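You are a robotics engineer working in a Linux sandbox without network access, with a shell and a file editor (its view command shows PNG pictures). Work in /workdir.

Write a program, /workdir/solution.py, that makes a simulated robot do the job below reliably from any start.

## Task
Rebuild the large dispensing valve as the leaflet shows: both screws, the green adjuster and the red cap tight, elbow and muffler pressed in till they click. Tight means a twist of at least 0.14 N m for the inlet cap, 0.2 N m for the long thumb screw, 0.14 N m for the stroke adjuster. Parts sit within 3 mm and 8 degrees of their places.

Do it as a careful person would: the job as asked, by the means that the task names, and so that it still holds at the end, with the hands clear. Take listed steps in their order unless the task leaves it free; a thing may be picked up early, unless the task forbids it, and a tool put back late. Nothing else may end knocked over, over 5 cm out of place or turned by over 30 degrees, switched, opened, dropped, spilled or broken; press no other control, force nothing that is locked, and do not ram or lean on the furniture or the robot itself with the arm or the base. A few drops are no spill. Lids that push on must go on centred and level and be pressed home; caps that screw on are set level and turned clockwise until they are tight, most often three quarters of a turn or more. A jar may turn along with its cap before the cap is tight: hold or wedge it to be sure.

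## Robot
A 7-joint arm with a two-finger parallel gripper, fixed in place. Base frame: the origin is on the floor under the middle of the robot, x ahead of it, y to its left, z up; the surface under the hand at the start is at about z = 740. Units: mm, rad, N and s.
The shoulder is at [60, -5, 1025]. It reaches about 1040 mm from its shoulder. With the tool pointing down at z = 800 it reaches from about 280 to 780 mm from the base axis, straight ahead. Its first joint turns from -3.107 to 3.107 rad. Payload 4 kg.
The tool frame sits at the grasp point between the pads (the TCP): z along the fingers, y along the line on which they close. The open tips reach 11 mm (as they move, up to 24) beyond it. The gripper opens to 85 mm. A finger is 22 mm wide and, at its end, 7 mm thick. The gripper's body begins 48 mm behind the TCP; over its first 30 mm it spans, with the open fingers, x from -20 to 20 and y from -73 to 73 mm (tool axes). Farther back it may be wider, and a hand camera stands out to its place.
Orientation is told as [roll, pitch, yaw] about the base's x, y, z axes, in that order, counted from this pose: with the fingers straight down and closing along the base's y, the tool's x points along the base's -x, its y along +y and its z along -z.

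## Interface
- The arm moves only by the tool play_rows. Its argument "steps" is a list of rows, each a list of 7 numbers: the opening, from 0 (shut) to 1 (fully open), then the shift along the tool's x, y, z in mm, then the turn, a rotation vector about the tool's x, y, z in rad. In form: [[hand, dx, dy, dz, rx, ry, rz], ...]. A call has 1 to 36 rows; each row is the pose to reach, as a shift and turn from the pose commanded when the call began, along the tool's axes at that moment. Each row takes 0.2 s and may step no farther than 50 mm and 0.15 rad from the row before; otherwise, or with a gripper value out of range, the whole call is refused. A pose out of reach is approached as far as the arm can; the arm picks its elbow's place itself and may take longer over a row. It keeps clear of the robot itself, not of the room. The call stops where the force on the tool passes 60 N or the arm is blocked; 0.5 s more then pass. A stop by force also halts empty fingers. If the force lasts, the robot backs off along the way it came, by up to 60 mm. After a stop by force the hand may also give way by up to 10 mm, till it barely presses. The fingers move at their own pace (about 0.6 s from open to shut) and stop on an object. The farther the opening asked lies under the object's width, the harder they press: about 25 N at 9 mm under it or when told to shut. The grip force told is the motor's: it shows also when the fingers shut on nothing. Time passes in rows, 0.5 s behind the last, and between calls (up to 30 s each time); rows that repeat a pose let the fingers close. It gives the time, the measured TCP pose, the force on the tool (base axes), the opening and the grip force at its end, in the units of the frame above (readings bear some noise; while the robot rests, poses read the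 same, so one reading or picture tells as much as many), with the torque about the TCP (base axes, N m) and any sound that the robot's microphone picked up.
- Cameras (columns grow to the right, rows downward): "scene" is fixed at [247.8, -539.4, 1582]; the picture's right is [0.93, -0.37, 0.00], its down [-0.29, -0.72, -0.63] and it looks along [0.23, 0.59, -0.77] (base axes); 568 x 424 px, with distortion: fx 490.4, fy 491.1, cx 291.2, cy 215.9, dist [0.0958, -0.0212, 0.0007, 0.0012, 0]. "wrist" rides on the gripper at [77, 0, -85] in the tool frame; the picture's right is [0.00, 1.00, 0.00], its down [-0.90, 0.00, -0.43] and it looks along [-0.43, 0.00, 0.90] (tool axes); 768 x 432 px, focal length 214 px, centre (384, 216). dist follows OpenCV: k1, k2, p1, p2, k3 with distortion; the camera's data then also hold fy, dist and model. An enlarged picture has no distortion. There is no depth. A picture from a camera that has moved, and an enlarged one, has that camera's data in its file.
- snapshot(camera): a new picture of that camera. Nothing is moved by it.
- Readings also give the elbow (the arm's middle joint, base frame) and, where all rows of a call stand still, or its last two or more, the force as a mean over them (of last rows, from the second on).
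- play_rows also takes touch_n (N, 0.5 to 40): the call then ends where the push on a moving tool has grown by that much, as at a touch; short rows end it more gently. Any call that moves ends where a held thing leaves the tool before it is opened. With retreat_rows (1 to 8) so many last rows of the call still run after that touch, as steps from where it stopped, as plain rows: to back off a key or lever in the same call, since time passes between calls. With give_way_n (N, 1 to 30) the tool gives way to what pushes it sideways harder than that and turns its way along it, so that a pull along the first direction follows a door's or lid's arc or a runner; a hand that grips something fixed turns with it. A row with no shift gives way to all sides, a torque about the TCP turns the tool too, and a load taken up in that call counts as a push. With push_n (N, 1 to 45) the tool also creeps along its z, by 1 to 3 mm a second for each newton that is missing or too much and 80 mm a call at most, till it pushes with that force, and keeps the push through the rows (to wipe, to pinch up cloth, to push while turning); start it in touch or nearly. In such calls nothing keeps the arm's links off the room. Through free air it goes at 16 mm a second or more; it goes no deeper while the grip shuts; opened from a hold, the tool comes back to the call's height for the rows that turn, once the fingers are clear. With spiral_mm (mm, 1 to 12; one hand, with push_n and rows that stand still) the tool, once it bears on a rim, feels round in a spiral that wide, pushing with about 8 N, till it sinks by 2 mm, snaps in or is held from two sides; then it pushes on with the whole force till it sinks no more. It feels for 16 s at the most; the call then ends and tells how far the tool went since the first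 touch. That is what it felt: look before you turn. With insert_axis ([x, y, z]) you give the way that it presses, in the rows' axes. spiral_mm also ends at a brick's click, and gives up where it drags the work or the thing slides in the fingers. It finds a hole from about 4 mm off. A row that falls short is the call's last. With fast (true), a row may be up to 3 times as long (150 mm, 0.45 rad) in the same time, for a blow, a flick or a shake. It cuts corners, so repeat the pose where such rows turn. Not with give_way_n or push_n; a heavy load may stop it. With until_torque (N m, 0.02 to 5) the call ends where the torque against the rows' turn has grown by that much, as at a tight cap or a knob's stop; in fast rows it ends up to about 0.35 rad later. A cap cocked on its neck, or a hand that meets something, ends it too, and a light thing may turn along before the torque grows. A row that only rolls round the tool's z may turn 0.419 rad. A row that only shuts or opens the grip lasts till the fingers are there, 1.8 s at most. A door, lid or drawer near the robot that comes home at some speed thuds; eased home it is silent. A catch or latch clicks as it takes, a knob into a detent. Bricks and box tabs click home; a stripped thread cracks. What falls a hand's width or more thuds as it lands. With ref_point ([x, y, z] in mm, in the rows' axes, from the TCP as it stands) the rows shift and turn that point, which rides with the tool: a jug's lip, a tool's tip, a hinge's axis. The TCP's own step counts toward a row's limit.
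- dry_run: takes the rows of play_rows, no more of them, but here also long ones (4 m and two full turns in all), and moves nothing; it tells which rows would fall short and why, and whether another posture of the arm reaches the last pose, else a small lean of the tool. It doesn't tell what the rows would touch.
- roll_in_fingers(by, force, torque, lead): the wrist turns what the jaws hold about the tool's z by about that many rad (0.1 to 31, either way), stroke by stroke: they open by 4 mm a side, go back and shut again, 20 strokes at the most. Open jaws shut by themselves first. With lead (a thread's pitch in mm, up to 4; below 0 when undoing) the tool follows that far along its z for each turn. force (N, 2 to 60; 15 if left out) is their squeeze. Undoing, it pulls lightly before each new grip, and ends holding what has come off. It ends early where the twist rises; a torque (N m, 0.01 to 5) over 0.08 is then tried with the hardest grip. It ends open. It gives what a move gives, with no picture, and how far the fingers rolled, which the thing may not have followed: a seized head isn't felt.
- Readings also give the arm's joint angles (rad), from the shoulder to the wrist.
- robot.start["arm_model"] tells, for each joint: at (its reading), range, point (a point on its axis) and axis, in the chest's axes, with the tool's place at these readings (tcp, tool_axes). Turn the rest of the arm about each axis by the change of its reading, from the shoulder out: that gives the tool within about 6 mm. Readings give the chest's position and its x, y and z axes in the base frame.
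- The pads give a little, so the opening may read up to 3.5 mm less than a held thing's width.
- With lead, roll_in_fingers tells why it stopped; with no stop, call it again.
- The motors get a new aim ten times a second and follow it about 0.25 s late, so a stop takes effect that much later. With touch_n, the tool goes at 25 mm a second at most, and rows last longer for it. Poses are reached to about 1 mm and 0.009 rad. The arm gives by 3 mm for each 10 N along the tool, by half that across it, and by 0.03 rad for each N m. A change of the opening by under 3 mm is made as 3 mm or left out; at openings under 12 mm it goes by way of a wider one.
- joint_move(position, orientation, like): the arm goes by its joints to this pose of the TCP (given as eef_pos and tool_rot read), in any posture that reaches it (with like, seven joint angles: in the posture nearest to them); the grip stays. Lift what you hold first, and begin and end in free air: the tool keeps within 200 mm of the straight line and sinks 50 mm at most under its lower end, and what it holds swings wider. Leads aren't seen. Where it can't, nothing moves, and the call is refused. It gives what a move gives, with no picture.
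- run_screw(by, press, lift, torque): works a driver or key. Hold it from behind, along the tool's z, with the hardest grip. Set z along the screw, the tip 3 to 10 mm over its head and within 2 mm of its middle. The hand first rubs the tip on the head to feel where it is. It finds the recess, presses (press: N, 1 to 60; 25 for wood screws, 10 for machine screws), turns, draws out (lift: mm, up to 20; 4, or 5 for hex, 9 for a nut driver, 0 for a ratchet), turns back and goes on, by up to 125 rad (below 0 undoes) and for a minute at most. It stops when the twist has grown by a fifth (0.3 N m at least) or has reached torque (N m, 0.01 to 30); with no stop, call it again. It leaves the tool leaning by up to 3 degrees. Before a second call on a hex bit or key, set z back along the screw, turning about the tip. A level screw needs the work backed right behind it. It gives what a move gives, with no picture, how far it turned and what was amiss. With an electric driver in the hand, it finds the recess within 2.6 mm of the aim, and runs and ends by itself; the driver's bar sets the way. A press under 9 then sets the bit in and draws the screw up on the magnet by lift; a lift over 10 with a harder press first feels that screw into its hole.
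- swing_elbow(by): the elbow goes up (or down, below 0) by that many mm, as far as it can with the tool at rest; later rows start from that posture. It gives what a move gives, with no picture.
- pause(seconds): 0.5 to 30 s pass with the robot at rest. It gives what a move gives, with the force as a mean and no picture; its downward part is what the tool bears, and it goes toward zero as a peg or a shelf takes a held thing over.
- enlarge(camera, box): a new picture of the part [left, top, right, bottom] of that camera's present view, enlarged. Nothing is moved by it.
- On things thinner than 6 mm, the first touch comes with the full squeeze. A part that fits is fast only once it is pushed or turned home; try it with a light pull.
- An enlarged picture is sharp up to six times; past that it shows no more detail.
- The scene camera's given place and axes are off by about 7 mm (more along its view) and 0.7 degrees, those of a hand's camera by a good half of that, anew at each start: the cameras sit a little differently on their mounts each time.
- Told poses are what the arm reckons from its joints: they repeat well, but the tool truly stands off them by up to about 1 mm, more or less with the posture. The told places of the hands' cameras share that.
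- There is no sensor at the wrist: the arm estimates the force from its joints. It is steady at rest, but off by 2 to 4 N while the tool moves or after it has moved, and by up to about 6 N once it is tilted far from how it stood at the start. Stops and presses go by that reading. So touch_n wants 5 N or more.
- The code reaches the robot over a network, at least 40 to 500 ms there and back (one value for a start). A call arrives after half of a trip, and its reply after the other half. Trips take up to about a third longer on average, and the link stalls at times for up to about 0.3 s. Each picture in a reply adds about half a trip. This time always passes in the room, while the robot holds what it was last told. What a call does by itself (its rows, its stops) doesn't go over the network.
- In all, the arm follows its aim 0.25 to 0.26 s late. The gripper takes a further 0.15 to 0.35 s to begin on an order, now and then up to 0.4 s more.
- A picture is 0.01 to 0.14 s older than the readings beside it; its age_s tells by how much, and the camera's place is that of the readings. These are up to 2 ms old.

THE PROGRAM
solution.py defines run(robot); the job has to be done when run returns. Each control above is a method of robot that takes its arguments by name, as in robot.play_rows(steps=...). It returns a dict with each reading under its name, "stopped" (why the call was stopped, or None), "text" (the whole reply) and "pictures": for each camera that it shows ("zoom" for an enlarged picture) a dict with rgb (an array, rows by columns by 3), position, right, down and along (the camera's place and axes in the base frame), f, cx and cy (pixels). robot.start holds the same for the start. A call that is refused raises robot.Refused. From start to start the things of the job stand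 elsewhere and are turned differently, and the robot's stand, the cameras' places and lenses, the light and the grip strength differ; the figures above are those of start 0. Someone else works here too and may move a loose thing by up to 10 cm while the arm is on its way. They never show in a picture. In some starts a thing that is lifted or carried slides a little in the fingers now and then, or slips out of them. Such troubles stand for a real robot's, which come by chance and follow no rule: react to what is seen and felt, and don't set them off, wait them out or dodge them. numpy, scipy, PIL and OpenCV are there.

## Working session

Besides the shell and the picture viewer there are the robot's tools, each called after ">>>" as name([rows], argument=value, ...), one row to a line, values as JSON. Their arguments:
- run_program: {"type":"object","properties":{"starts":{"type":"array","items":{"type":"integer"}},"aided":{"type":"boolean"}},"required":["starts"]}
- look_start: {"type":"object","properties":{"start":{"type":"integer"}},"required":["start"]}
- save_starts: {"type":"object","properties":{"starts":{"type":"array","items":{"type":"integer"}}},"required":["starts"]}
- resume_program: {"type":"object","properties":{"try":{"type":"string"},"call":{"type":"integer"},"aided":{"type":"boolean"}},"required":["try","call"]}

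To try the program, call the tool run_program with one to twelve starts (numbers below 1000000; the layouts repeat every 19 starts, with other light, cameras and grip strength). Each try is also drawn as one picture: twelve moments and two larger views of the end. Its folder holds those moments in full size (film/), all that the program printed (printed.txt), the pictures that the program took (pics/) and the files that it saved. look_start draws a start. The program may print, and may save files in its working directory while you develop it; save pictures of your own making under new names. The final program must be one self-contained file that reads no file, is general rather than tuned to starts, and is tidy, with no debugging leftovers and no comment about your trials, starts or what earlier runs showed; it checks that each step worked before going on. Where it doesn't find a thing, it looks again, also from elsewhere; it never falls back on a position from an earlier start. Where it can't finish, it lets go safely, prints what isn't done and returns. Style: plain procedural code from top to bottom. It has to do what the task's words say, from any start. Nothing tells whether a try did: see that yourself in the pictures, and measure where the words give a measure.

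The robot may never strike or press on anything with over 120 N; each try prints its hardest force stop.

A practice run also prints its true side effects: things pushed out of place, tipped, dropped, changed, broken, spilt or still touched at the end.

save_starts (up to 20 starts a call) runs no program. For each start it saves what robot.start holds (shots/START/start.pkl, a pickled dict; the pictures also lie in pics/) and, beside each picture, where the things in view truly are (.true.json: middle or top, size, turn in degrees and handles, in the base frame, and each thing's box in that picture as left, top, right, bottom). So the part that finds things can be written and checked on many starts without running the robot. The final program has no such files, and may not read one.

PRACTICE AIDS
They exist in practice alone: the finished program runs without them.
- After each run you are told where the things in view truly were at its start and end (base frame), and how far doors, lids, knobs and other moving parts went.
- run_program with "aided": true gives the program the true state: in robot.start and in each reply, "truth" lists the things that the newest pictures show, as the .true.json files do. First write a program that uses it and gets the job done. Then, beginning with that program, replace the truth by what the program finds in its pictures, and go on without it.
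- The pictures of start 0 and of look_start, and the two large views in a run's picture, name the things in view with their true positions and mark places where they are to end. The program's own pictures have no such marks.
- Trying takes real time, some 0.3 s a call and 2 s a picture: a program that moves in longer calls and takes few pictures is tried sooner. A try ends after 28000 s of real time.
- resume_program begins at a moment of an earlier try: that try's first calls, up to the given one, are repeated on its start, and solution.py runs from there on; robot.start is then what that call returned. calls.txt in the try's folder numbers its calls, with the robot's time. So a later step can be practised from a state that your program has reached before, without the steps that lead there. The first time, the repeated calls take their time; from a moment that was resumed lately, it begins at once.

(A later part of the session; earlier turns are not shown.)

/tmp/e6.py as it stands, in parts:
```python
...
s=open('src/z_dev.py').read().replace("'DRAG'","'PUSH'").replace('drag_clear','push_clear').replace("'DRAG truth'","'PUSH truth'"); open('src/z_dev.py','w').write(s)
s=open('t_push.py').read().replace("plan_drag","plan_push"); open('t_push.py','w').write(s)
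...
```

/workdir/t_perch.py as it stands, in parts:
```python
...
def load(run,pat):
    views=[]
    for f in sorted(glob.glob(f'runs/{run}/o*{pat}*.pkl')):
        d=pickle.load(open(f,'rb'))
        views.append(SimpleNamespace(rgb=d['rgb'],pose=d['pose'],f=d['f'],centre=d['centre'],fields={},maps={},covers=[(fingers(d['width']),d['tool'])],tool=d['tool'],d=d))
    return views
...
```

```bash
cd /workdir; for d in runs/04[12]_*; do echo "$d printed=$(wc -c < $d/printed.txt) same=$(cmp -s $d/solution.py solution.py && echo y) $(awk '{print $4}' $d/calls.txt | sort | uniq -c | tr -s ' \n' ' ') pics=$(ls $d/pics | grep -c png)"; done; ls runs/042_start1010/pics | head -20; head -5 runs/042_start1010/calls.txt; cat runs/042_start1010/pics/$(ls runs/042_start1010/pics | grep json | tail -1)
```

```text
runs/041_start1000 printed=0 same=y  95 enlarge 1 joint_move 313 play_rows 14 roll_in_fingers  pics=97
runs/041_start1001 printed=0 same=y  91 enlarge 1 joint_move 303 play_rows 14 roll_in_fingers  pics=93
runs/041_start1002 printed=0 same=y  98 enlarge 1 joint_move 328 play_rows 14 roll_in_fingers  pics=100
runs/041_start1003 printed=0 same=y  95 enlarge 1 joint_move 324 play_rows 14 roll_in_fingers  pics=97
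runs/041_start1004 printed=0 same=y  92 enlarge 1 joint_move 309 play_rows 14 roll_in_fingers  pics=94
runs/041_start1005 printed=0 same=y  94 enlarge 1 joint_move 313 play_rows 14 roll_in_fingers  pics=96
runs/041_start1006 printed=0 same=y  93 enlarge 1 joint_move 310 play_rows 14 roll_in_fingers  pics=95
runs/042_start1007 printed=0 same=y  90 enlarge 1 joint_move 297 play_rows 14 roll_in_fingers  pics=92
runs/042_start1008 printed=0 same=y  93 enlarge 1 joint_move 331 play_rows 14 roll_in_fingers  pics=95
runs/042_start1009 printed=0 same=y  91 enlarge 1 joint_move 309 play_rows 14 roll_in_fingers  pics=93
runs/042_start1010 printed=0 same=y  101 enlarge 1 joint_move 339 play_rows 14 roll_in_fingers  pics=103
runs/042_start1011 printed=0 same=y  97 enlarge 1 joint_move 321 play_rows 14 roll_in_fingers  pics=99
runs/042_start1012 printed=0 same=y  97 enlarge 1 joint_move 323 play_rows 14 roll_in_fingers  pics=99
runs/042_start1013 printed=0 same=y  92 enlarge 1 joint_move 316 play_rows 14 roll_in_fingers  pics=94
000_scene.json
000_scene.png
000_wrist.json
000_wrist.png
004_zoom.json
004_zoom.png
005_zoom.json
005_zoom.png
008_zoom.json
008_zoom.png
009_zoom.json
009_zoom.png
011_zoom.json
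011_zoom.png
012_zoom.json
012_zoom.png
015_zoom.json
015_zoom.png
016_zoom.json
016_zoom.png
1 7.7 s joint_move
2 10.9 s play_rows
3 11.3 s enlarge
4 11.8 s enlarge
5 14.8 s play_rows
{"position": [468.7, -234.0, 1074.1], "right": [-1.0, 0.0072, 0.0049], "down": [0.0087, 0.7749, 0.6321], "along": [0.0006, 0.6321, -0.7749], "f": 1285.1, "cx": 386.4, "cy": 358.8, "age_s": 0.03}
```

View /workdir/runs/042_start1010/film.png

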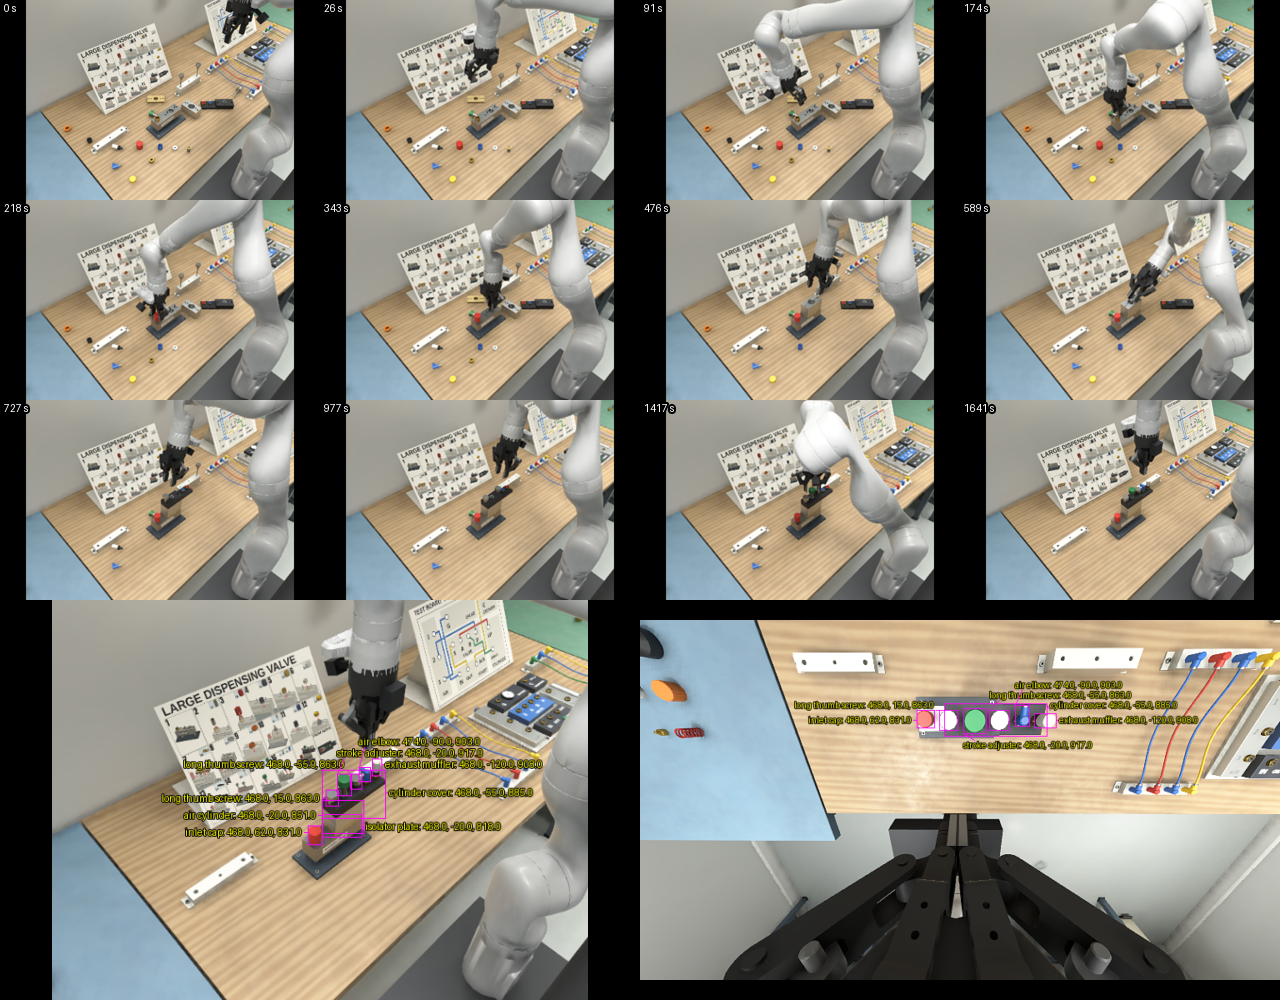

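>>> run_program(starts=[1014,1015,1016,1017,1018])

```text
start 1014: the program ran to its end; ended at 1620 s after 413 calls; force stops 0; side effects: none; picture: runs/043_start1014/film.png
truly, at the start (base frame, mm): carbide seat middle [650.0, -33.0, 749.0], turned 69.0 degrees; lantern ring middle [459.0, -121.0, 747.0], turned -144.0 degrees; stem packing middle [427.0, 65.0, 746.0], turned -178.0 degrees; isolator plate middle [420.0, -302.0, 746.0], turned 50.0 degrees; air cylinder middle [453.0, -402.0, 767.0], turned -3.0 degrees; buffer ring middle [322.0, 197.0, 746.0], turned -127.0 degrees; closing spring middle [515.0, 187.0, 753.0], turned 138.0 degrees; spring cup middle [450.0, -28.0, 745.0], turned 132.0 degrees; cylinder cover middle [333.0, 63.0, 755.0], turned 76.0 degrees; inlet strainer middle [399.0, 22.0, 754.0], turned -113.0 degrees; needle piston middle [374.0, -169.0, 754.0], turned 142.0 degrees; inlet cap middle [402.0, 245.0, 755.0], turned -141.0 degrees; long thumb screw middle [618.0, -188.0, 803.0], turned -90.0 degrees; long thumb screw middle [618.0, -312.0, 803.0], turned -90.0 degrees; stroke adjuster middle [461.0, 127.0, 751.0], turned 114.0 degrees; air elbow middle [532.0, 239.0, 746.0], turned -9.0 degrees
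truly, at the end (base frame, mm): isolator plate middle [518.0, -20.0, 818.0], turned -90.0 degrees; air cylinder middle [518.0, -20.0, 851.0], turned -90.0 degrees; cylinder cover middle [519.0, -55.0, 885.0], turned -90.0 degrees; inlet cap middle [518.0, 62.0, 831.0], turned 93.0 degrees; long thumb screw middle [518.0, -55.0, 863.0], turned 166.0 degrees; long thumb screw middle [518.0, 15.0, 863.0], turned -176.0 degrees; stroke adjuster middle [518.0, -20.0, 917.0], turned -99.0 degrees; air elbow middle [525.0, -90.0, 903.0], turned -90.0 degrees; exhaust muffler middle [519.0, -120.0, 908.0], turned -101.0 degrees

start 1015: the program ran to its end; ended at 1372 s after 394 calls; force stops 0; side effects: none; picture: runs/043_start1015/film.png
truly, at the start (base frame, mm): carbide seat middle [328.0, -18.0, 749.0], turned 13.0 degrees; lantern ring middle [430.0, 167.0, 747.0], turned 98.0 degrees; stem packing middle [330.0, -60.0, 746.0], turned 178.0 degrees; isolator plate middle [649.0, 72.0, 746.0], turned 141.0 degrees; air cylinder middle [494.0, -375.0, 767.0], turned -47.0 degrees; buffer ring middle [321.0, 196.0, 746.0], turned -161.0 degrees; closing spring middle [489.0, 159.0, 753.0], turned 121.0 degrees; spring cup middle [542.0, 220.0, 745.0], turned 71.0 degrees; cylinder cover middle [455.0, -230.0, 755.0], turned -99.0 degrees; inlet strainer middle [569.0, 315.0, 754.0], turned 159.0 degrees; needle piston middle [511.0, -114.0, 754.0], turned 90.0 degrees; inlet cap middle [399.0, 83.0, 755.0], turned 75.0 degrees; long thumb screw middle [618.0, -188.0, 803.0], turned -90.0 degrees; long thumb screw middle [618.0, -312.0, 803.0], turned -90.0 degrees; stroke adjuster middle [453.0, 272.0, 751.0], turned 84.0 degrees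; air elbow middle [556.0, 98.0, 746.0], turned -97.0 degrees
truly, at the end (base frame, mm): isolator plate middle [518.0, -20.0, 818.0], turned 90.0 degrees; air cylinder middle [518.0, -20.0, 851.0], turned -90.0 degrees; cylinder cover middle [518.0, -55.0, 885.0], turned -90.0 degrees; inlet cap middle [518.0, 62.0, 831.0], turned -30.0 degrees; long thumb screw middle [518.0, 15.0, 863.0], turned 159.0 degrees; long thumb screw middle [518.0, -55.0, 863.0], turned -172.0 degrees; stroke adjuster middle [518.0, -20.0, 917.0], turned -86.0 degrees; air elbow middle [524.0, -90.0, 903.0], turned -88.0 degrees; exhaust muffler middle [518.0, -120.0, 908.0], turned -101.0 degrees

start 1016: the program ran to its end; ended at 1498 s after 454 calls; force stops 0; side effects: none; picture: runs/043_start1016/film.png
truly, at the start (base frame, mm): carbide seat middle [738.0, -35.0, 749.0], turned 67.0 degrees; lantern ring middle [470.0, -23.0, 747.0], turned 88.0 degrees; stem packing middle [543.0, 150.0, 746.0], turned -172.0 degrees; isolator plate middle [440.0, -376.0, 746.0], turned 143.0 degrees; air cylinder middle [575.0, -407.0, 767.0], turned -63.0 degrees; buffer ring middle [708.0, 34.0, 746.0], turned 53.0 degrees; closing spring middle [759.0, 29.0, 753.0], turned -174.0 degrees; spring cup middle [443.0, 246.0, 745.0], turned -60.0 degrees; cylinder cover middle [592.0, -172.0, 755.0], turned 154.0 degrees; inlet strainer middle [606.0, 190.0, 754.0], turned -6.0 degrees; needle piston middle [469.0, -225.0, 754.0], turned -5.0 degrees; inlet cap middle [596.0, 136.0, 755.0], turned -130.0 degrees; long thumb screw middle [718.0, -238.0, 803.0], turned -90.0 degrees; long thumb screw middle [718.0, -362.0, 803.0], turned -90.0 degrees;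 stroke adjuster middle [472.0, 309.0, 751.0], turned -170.0 degrees; air elbow middle [773.0, 110.0, 746.0], turned -100.0 degrees
truly, at the end (base frame, mm): isolator plate middle [618.0, -70.0, 818.0], turned 90.0 degrees; air cylinder middle [618.0, -70.0, 851.0], turned -89.0 degrees; cylinder cover middle [619.0, -105.0, 885.0], turned -89.0 degrees; inlet cap middle [618.0, 12.0, 831.0], turned 122.0 degrees; long thumb screw middle [618.0, -105.0, 863.0], turned 164.0 degrees; long thumb screw middle [618.0, -35.0, 863.0], turned -178.0 degrees; stroke adjuster middle [618.0, -70.0, 917.0], turned 47.0 degrees; air elbow middle [625.0, -140.0, 903.0], turned -89.0 degrees; exhaust muffler middle [619.0, -170.0, 908.0], turned -133.0 degrees

start 1017: the program ran to its end; ended at 1590 s after 435 calls; force stops 0; side effects: none; picture: runs/043_start1017/film.png
truly, at the start (base frame, mm): carbide seat middle [404.0, -22.0, 749.0], turned -5.0 degrees; lantern ring middle [716.0, 382.0, 747.0], turned -124.0 degrees; stem packing middle [464.0, 281.0, 746.0], turned 58.0 degrees; isolator plate middle [408.0, 66.0, 746.0], turned -136.0 degrees; air cylinder middle [353.0, -152.0, 767.0], turned -145.0 degrees; buffer ring middle [308.0, 10.0, 746.0], turned -57.0 degrees; closing spring middle [510.0, 181.0, 753.0], turned -94.0 degrees; spring cup middle [361.0, 283.0, 745.0], turned -156.0 degrees; cylinder cover middle [492.0, -247.0, 755.0], turned -123.0 degrees; inlet strainer middle [654.0, 51.0, 754.0], turned -45.0 degrees; needle piston middle [455.0, -87.0, 754.0], turned 3.0 degrees; inlet cap middle [481.0, 337.0, 755.0], turned 170.0 degrees; long thumb screw middle [618.0, -138.0, 803.0], turned -90.0 degrees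; long thumb screw middle [618.0, -262.0, 803.0], turned -90.0 degrees; stroke adjuster middle [653.0, 108.0, 751.0], turned -143.0 degrees; air elbow middle [554.0, 356.0, 746.0], turned -133.0 degrees
truly, at the end (base frame, mm): isolator plate middle [518.0, 30.0, 818.0], turned -90.0 degrees; air cylinder middle [518.0, 30.0, 851.0], turned 90.0 degrees; cylinder cover middle [518.0, -5.0, 885.0], turned -90.0 degrees; inlet cap middle [518.0, 112.0, 831.0], turned 37.0 degrees; long thumb screw middle [518.0, 65.0, 863.0], turned 120.0 degrees; long thumb screw middle [518.0, -5.0, 863.0], turned 169.0 degrees; stroke adjuster middle [518.0, 30.0, 917.0], turned 104.0 degrees; air elbow middle [524.0, -40.0, 903.0], turned -90.0 degrees; exhaust muffler middle [518.0, -70.0, 908.0], turned -146.0 degrees

start 1018: the program ran to its end; ended at 1691 s after 475 calls; force stops 0; side effects: none; picture: runs/043_start1018/film.png
truly, at the start (base frame, mm): carbide seat middle [370.0, 82.0, 749.0], turned 80.0 degrees; lantern ring middle [323.0, 16.0, 747.0], turned -11.0 degrees; stem packing middle [491.0, 318.0, 746.0], turned -16.0 degrees; isolator plate middle [347.0, -132.0, 746.0], turned -122.0 degrees; air cylinder middle [629.0, -22.0, 767.0], turned -34.0 degrees; buffer ring middle [350.0, 289.0, 746.0], turned 171.0 degrees; closing spring middle [720.0, 289.0, 753.0], turned -133.0 degrees; spring cup middle [537.0, 395.0, 745.0], turned -5.0 degrees; cylinder cover middle [514.0, -123.0, 755.0], turned 85.0 degrees; inlet strainer middle [571.0, -112.0, 754.0], turned 23.0 degrees; needle piston middle [400.0, -264.0, 754.0], turned -142.0 degrees; inlet cap middle [416.0, 31.0, 755.0], turned -105.0 degrees; long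 thumb screw middle [618.0, -138.0, 803.0], turned -90.0 degrees; long thumb screw middle [618.0, -262.0, 803.0], turned -90.0 degrees; stroke adjuster middle [565.0, 270.0, 751.0], turned -160.0 degrees; air elbow middle [674.0, 158.0, 746.0], turned -62.0 degrees
truly, at the end (base frame, mm): isolator plate middle [518.0, 30.0, 818.0], turned -90.0 degrees; air cylinder middle [518.0, 30.0, 851.0], turned -90.0 degrees; cylinder cover middle [518.0, -5.0, 885.0], turned -90.0 degrees; inlet cap middle [518.0, 112.0, 831.0], turned -139.0 degrees; long thumb screw middle [518.0, -5.0, 863.0], turned 161.0 degrees; long thumb screw middle [518.0, 65.0, 863.0], turned 164.0 degrees; stroke adjuster middle [518.0, 30.0, 917.0], turned 103.0 degrees; air elbow middle [524.0, -40.0, 903.0], turned -89.0 degrees; exhaust muffler middle [518.0, -70.0, 908.0], turned -102.0 degrees
```

```bash
cd /workdir; for d in runs/043_*; do echo "$d printed=$(wc -c < $d/printed.txt) same=$(cmp -s $d/solution.py solution.py && echo y)"; done
cat > t_tmp.py <<'EOF'
import glob, json, os, numpy as np
for d in sorted(glob.glob('runs/04[123]_*')):
    js = sorted(glob.glob(d + '/pics/*_zoom.json'))
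    t = {int(l.split()[0]): float(l.split()[1]) for l in open(d + '/calls.txt')}
    out = []
    for j in js[31:]:
        c = json.load(open(j)); n = int(os.path.basename(j)[:3])
        if c['f'] < 520: out.append((n, int(t[n]), int(c['f']), int(c['position'][2])))
    print(d[5:], len(js), out)
EOF
python3 t_tmp.py
```

```text
runs/043_start1014 printed=0 same=y
runs/043_start1015 printed=0 same=y
runs/043_start1016 printed=0 same=y
runs/043_start1017 printed=0 same=y
runs/043_start1018 printed=0 same=y
041_start1000 95 [(72, 175, 507, 1058), (209, 514, 481, 980), (292, 669, 386, 912), (299, 869, 291, 1017), (307, 881, 517, 1047)]
041_start1001 91 [(189, 466, 453, 979), (223, 535, 377, 979), (280, 635, 372, 913), (286, 826, 274, 1017), (293, 838, 516, 1055)]
041_start1002 98 [(186, 471, 424, 1063), (197, 489, 468, 980), (243, 588, 383, 1063), (267, 640, 390, 979), (311, 730, 437, 914), (319, 926, 346, 1018), (327, 938, 517, 1051)]
041_start1003 95 [(223, 600, 468, 980), (315, 980, 377, 913), (321, 992, 280, 1017), (328, 1006, 515, 1051)]
041_start1004 92 [(184, 478, 465, 979), (232, 582, 448, 1012), (277, 670, 381, 913), (284, 862, 284, 1017), (291, 878, 517, 1054)]
041_start1005 94 [(193, 461, 472, 978), (294, 720, 385, 913), (301, 863, 288, 1016), (308, 874, 519, 1050)]
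041_start1006 93 [(185, 442, 468, 979), (217, 502, 392, 978), (261, 585, 378, 913), (267, 779, 284, 1018), (275, 791, 512, 1050)]
042_start1007 90 [(187, 468, 473, 979), (269, 635, 379, 913), (277, 833, 283, 1018), (284, 848, 518, 1048)]
042_start1008 93 [(203, 520, 473, 979), (310, 745, 379, 913), (318, 944, 281, 1016), (326, 956, 511, 1046)]
042_start1009 91 [(200, 508, 461, 978), (304, 727, 432, 913), (311, 924, 339, 1016), (320, 940, 515, 1049)]
042_start1010 101 [(189, 515, 478, 980), (247, 638, 401, 978), (294, 806, 383, 913), (301, 948, 283, 1018), (309, 961, 517, 1046), (395, 1508, 421, 1060), (404, 1527, 509, 1060)]
042_start1011 97 [(180, 515, 506, 959), (196, 544, 436, 979), (261, 669, 404, 1070), (317, 912, 358, 914), (323, 973, 257, 1018), (330, 984, 517, 1055)]Traceback (most recent call last):
  File "/workdir/t_tmp.py", line 8, in <module>
    if c['f'] < 520: out.append((n, int(t[n]), int(c['f']), int(c['position'][2])))
                                        ~^^^
KeyError: 454
```

```bash
cd /workdir; cat > t_tmp.py <<'EOF'
import glob, json, os, numpy as np, cv2
for d in sorted(glob.glob('runs/04[123]_*')):
    ps = sorted(glob.glob(d + '/pics/*_zoom.png'))[31:]
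    ims = []
    for p in ps:
        im = cv2.resize(cv2.imread(p), (200, 113), interpolation=cv2.INTER_AREA)
        cv2.putText(im, os.path.basename(p)[:3], (2, 12), 0, 0.45, (0, 0, 255), 1)
        ims.append(im)
    while len(ims) % 9: ims.append(0 * ims[0])
    cv2.imwrite('v/m%s.png' % d[-4:], np.vstack([np.hstack(ims[k:k + 9]) for k in range(0, len(ims), 9)]))
    print(d, len(ps))
EOF
python3 t_tmp.py
```

```text
runs/041_start1000 64
runs/041_start1001 60
runs/041_start1002 67
runs/041_start1003 64
runs/041_start1004 61
runs/041_start1005 63
runs/041_start1006 62
runs/042_start1007 59
runs/042_start1008 62
runs/042_start1009 60
runs/042_start1010 70
runs/042_start1011 66
runs/042_start1012 66
runs/042_start1013 61
runs/043_start1014 60
runs/043_start1015 59
runs/043_start1016 67
runs/043_start1017 64
runs/043_start1018 77
```

View /workdir/v/m1018.png

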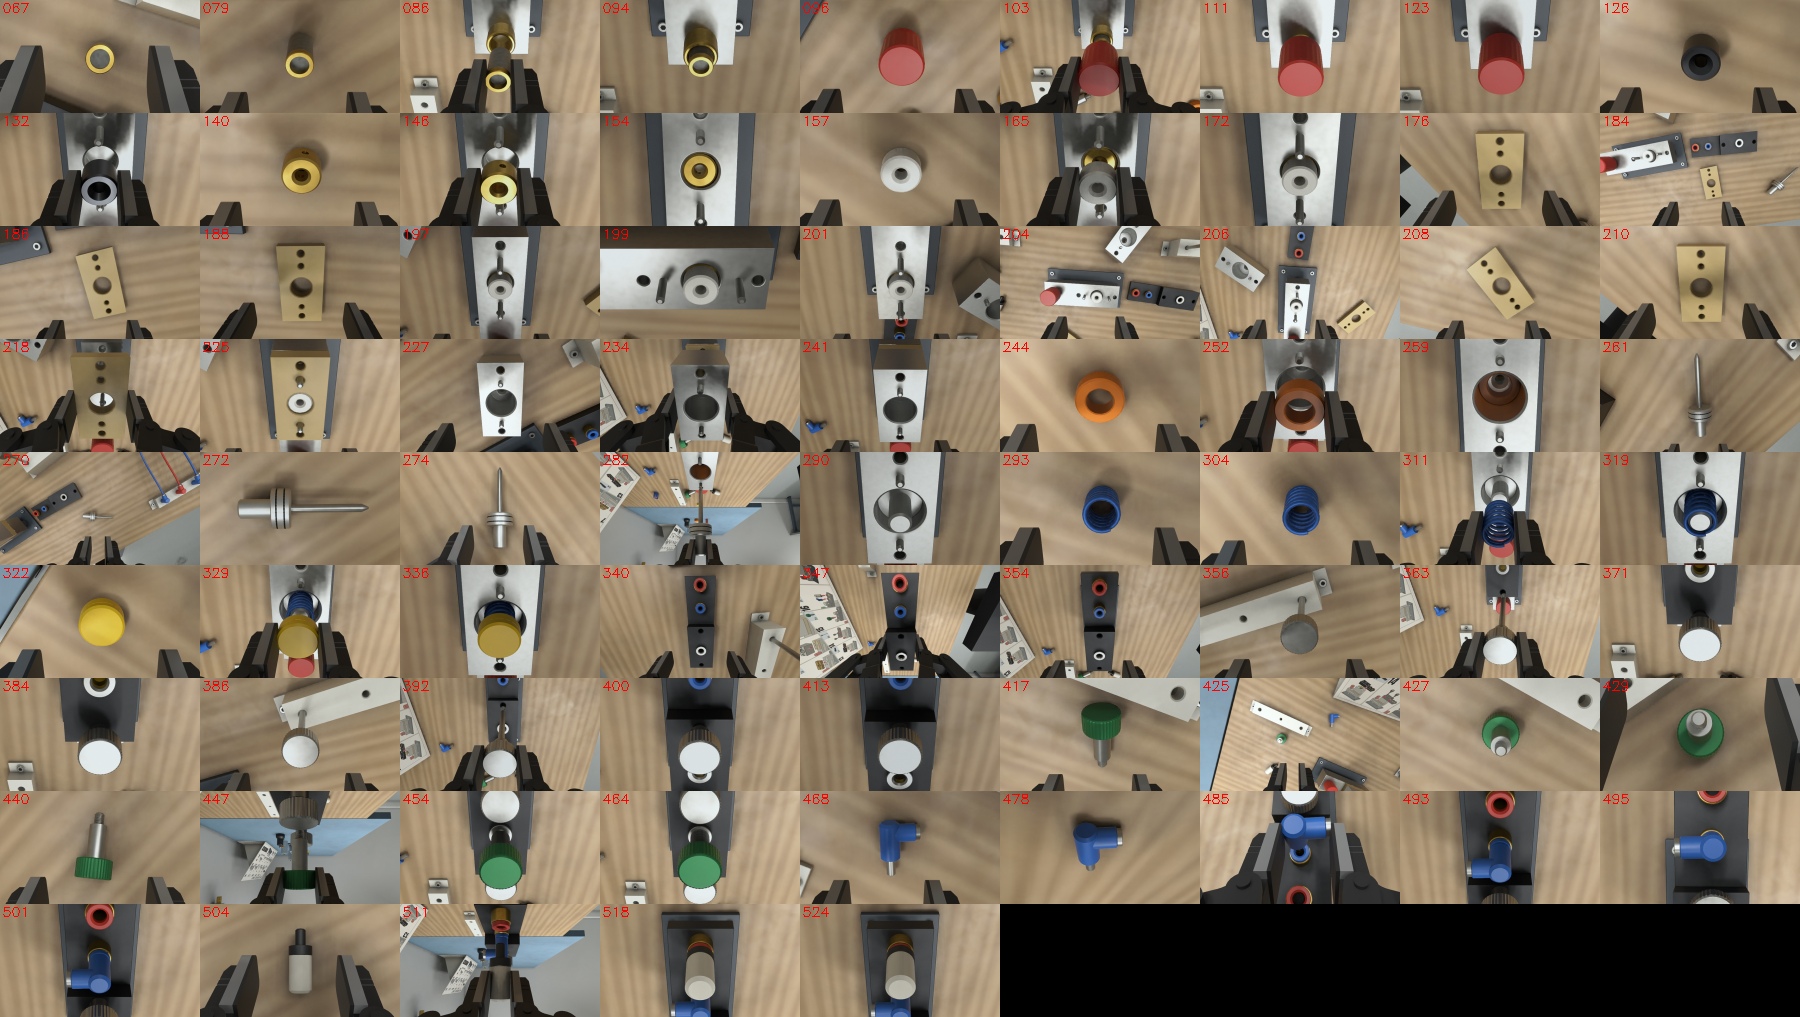

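View /workdir/v/m1010.png

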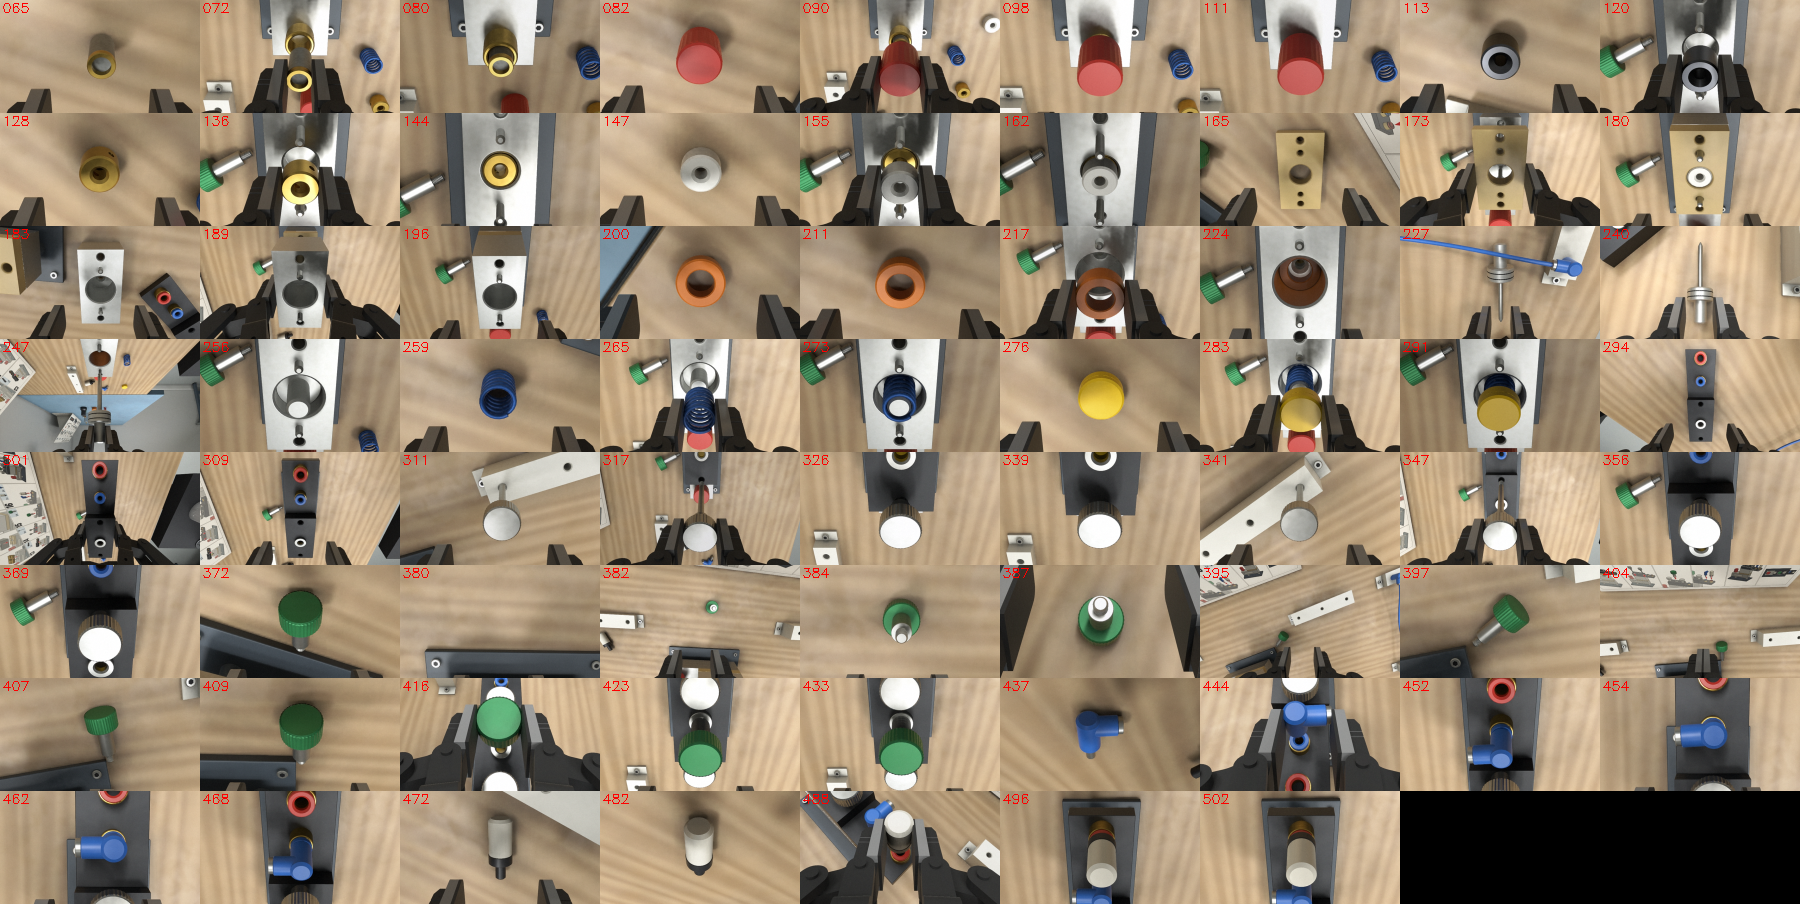

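View /workdir/v/m1002.png

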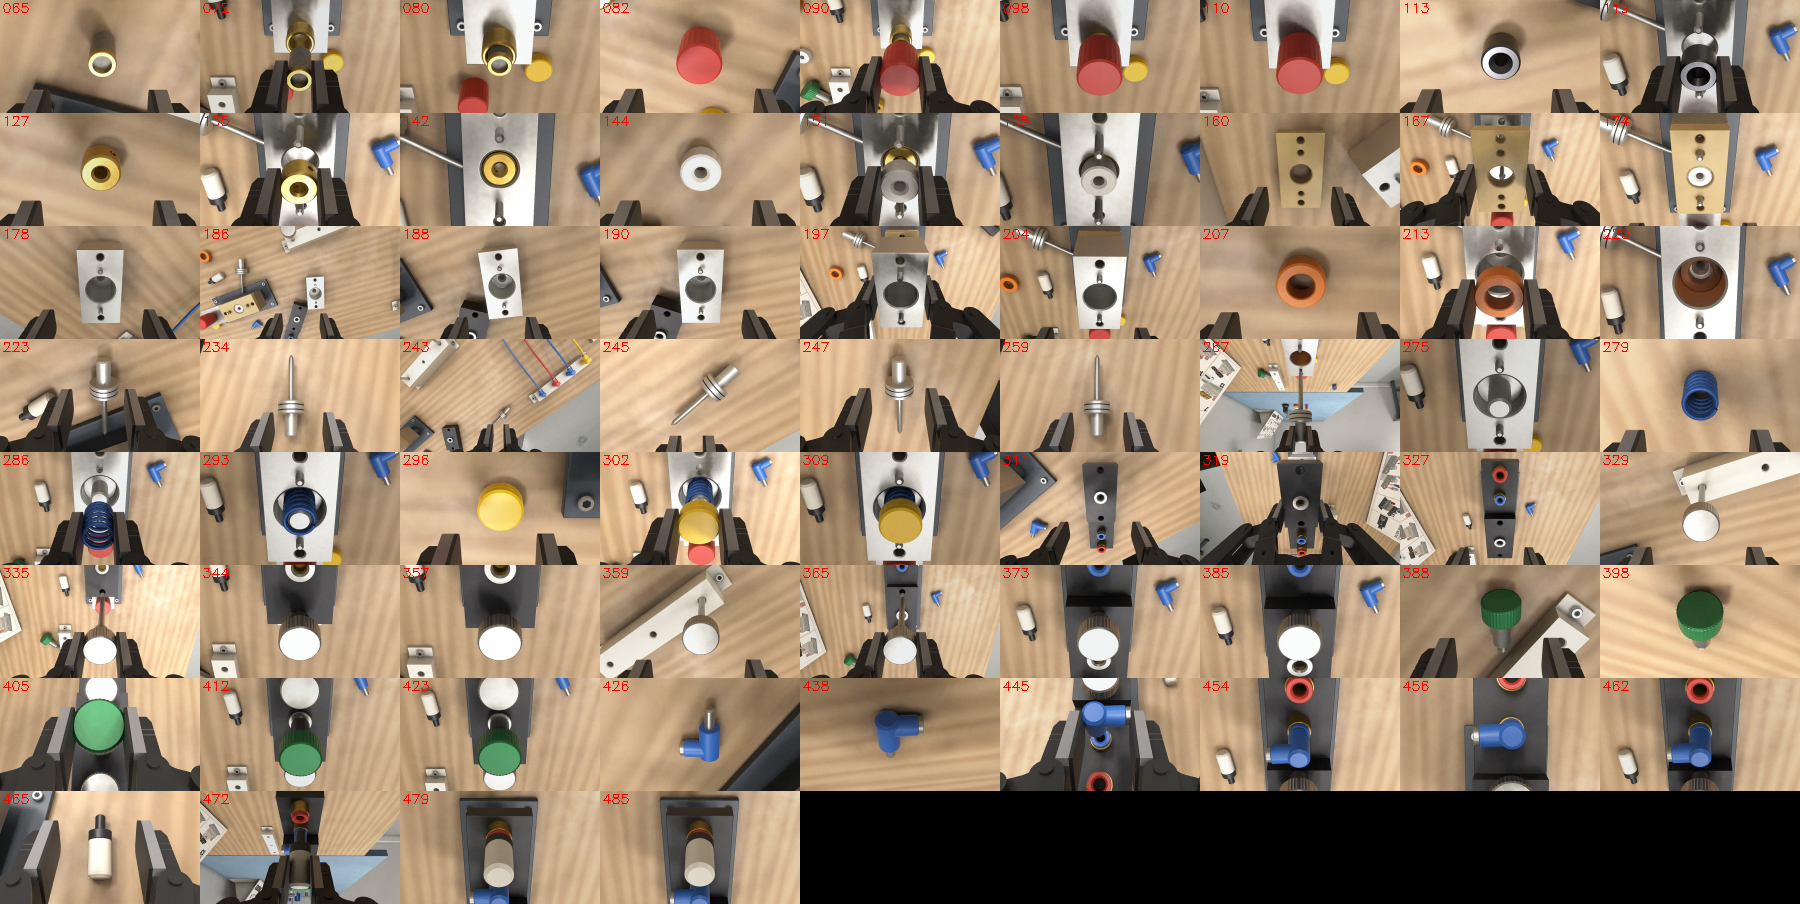

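View /workdir/v/m1016.png

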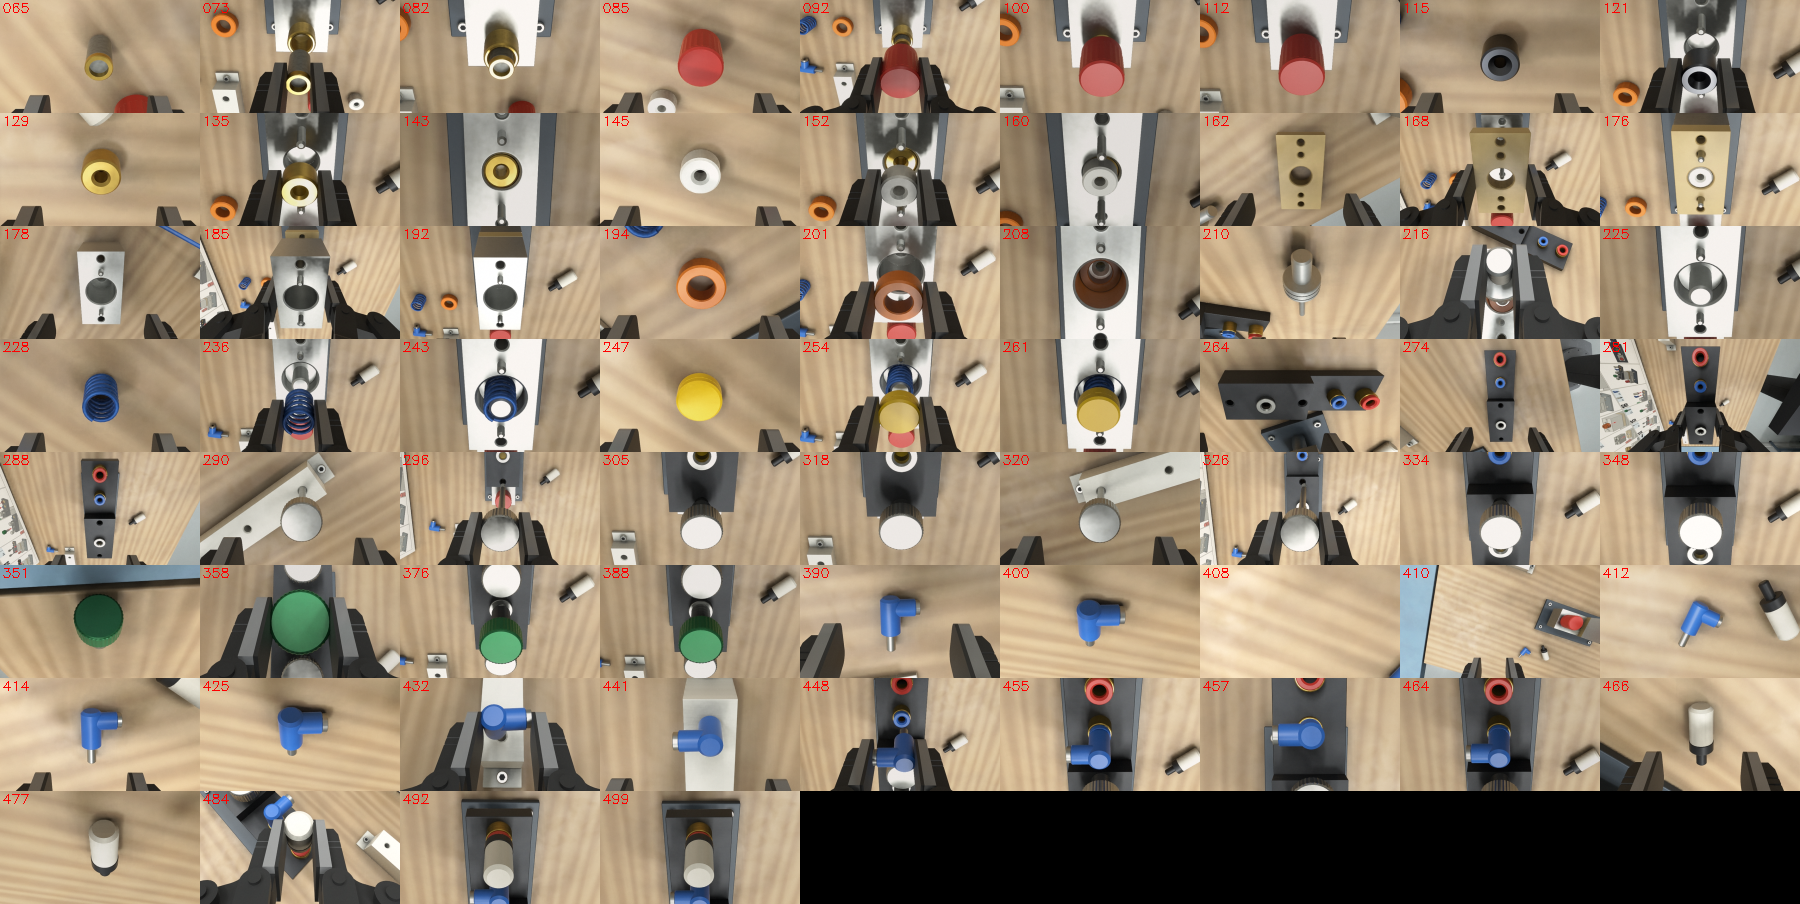

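View /workdir/v/m1011.png

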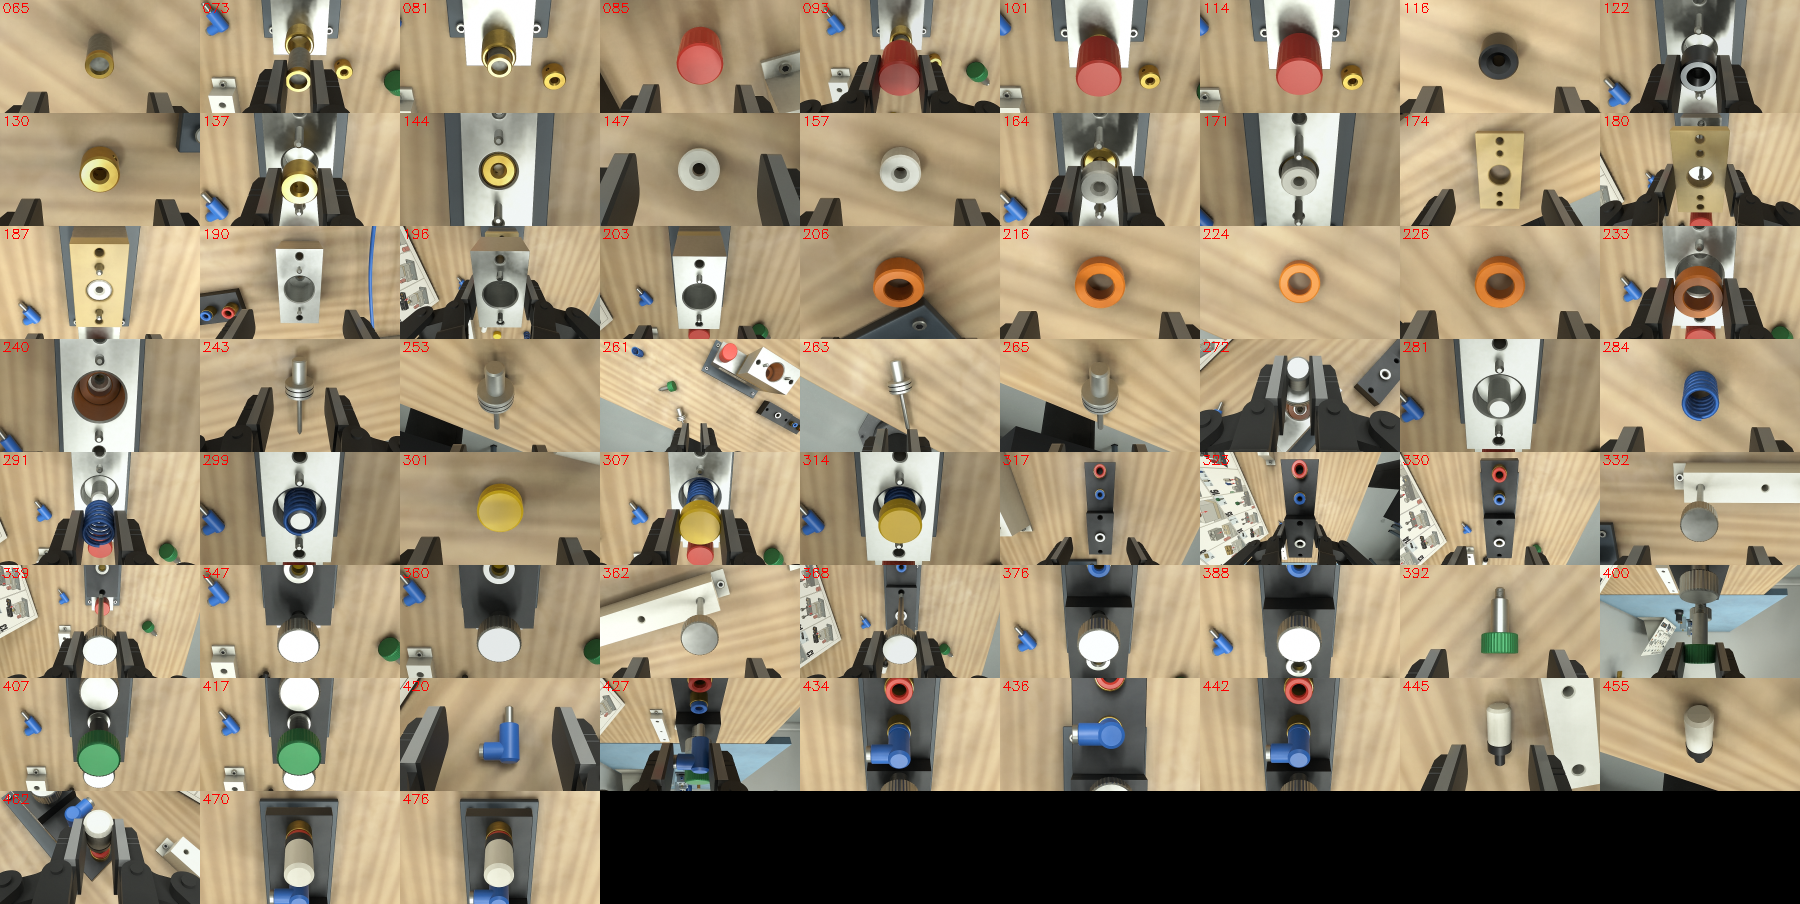

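View /workdir/v/m1012.png

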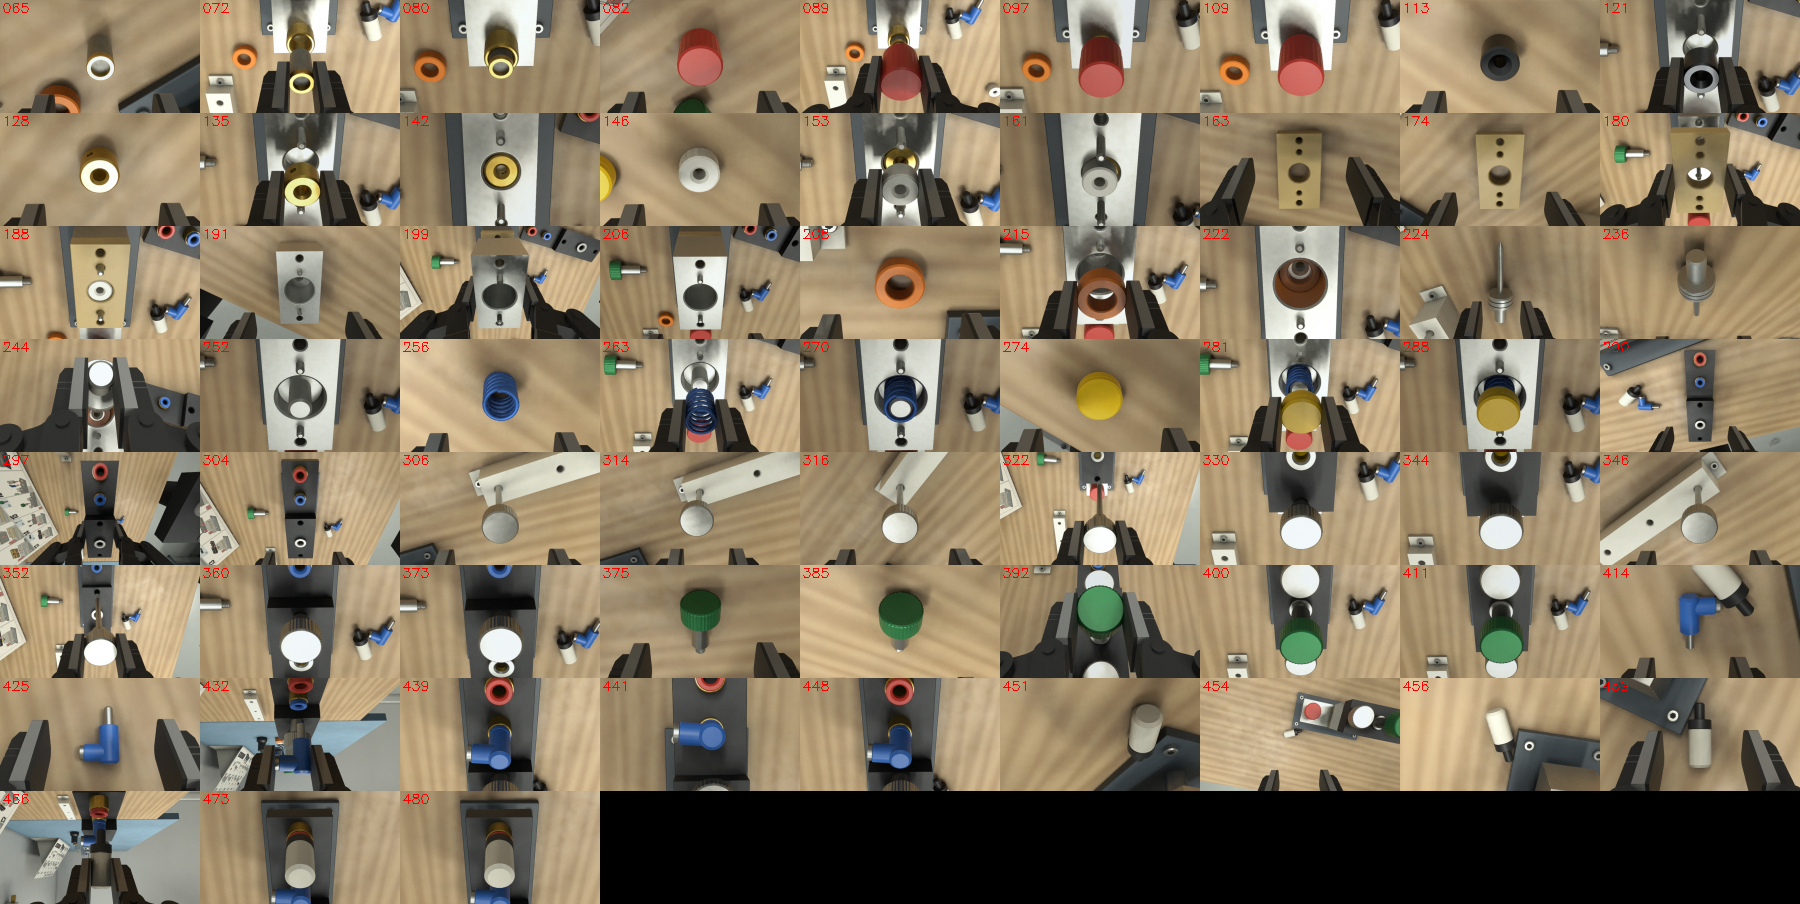

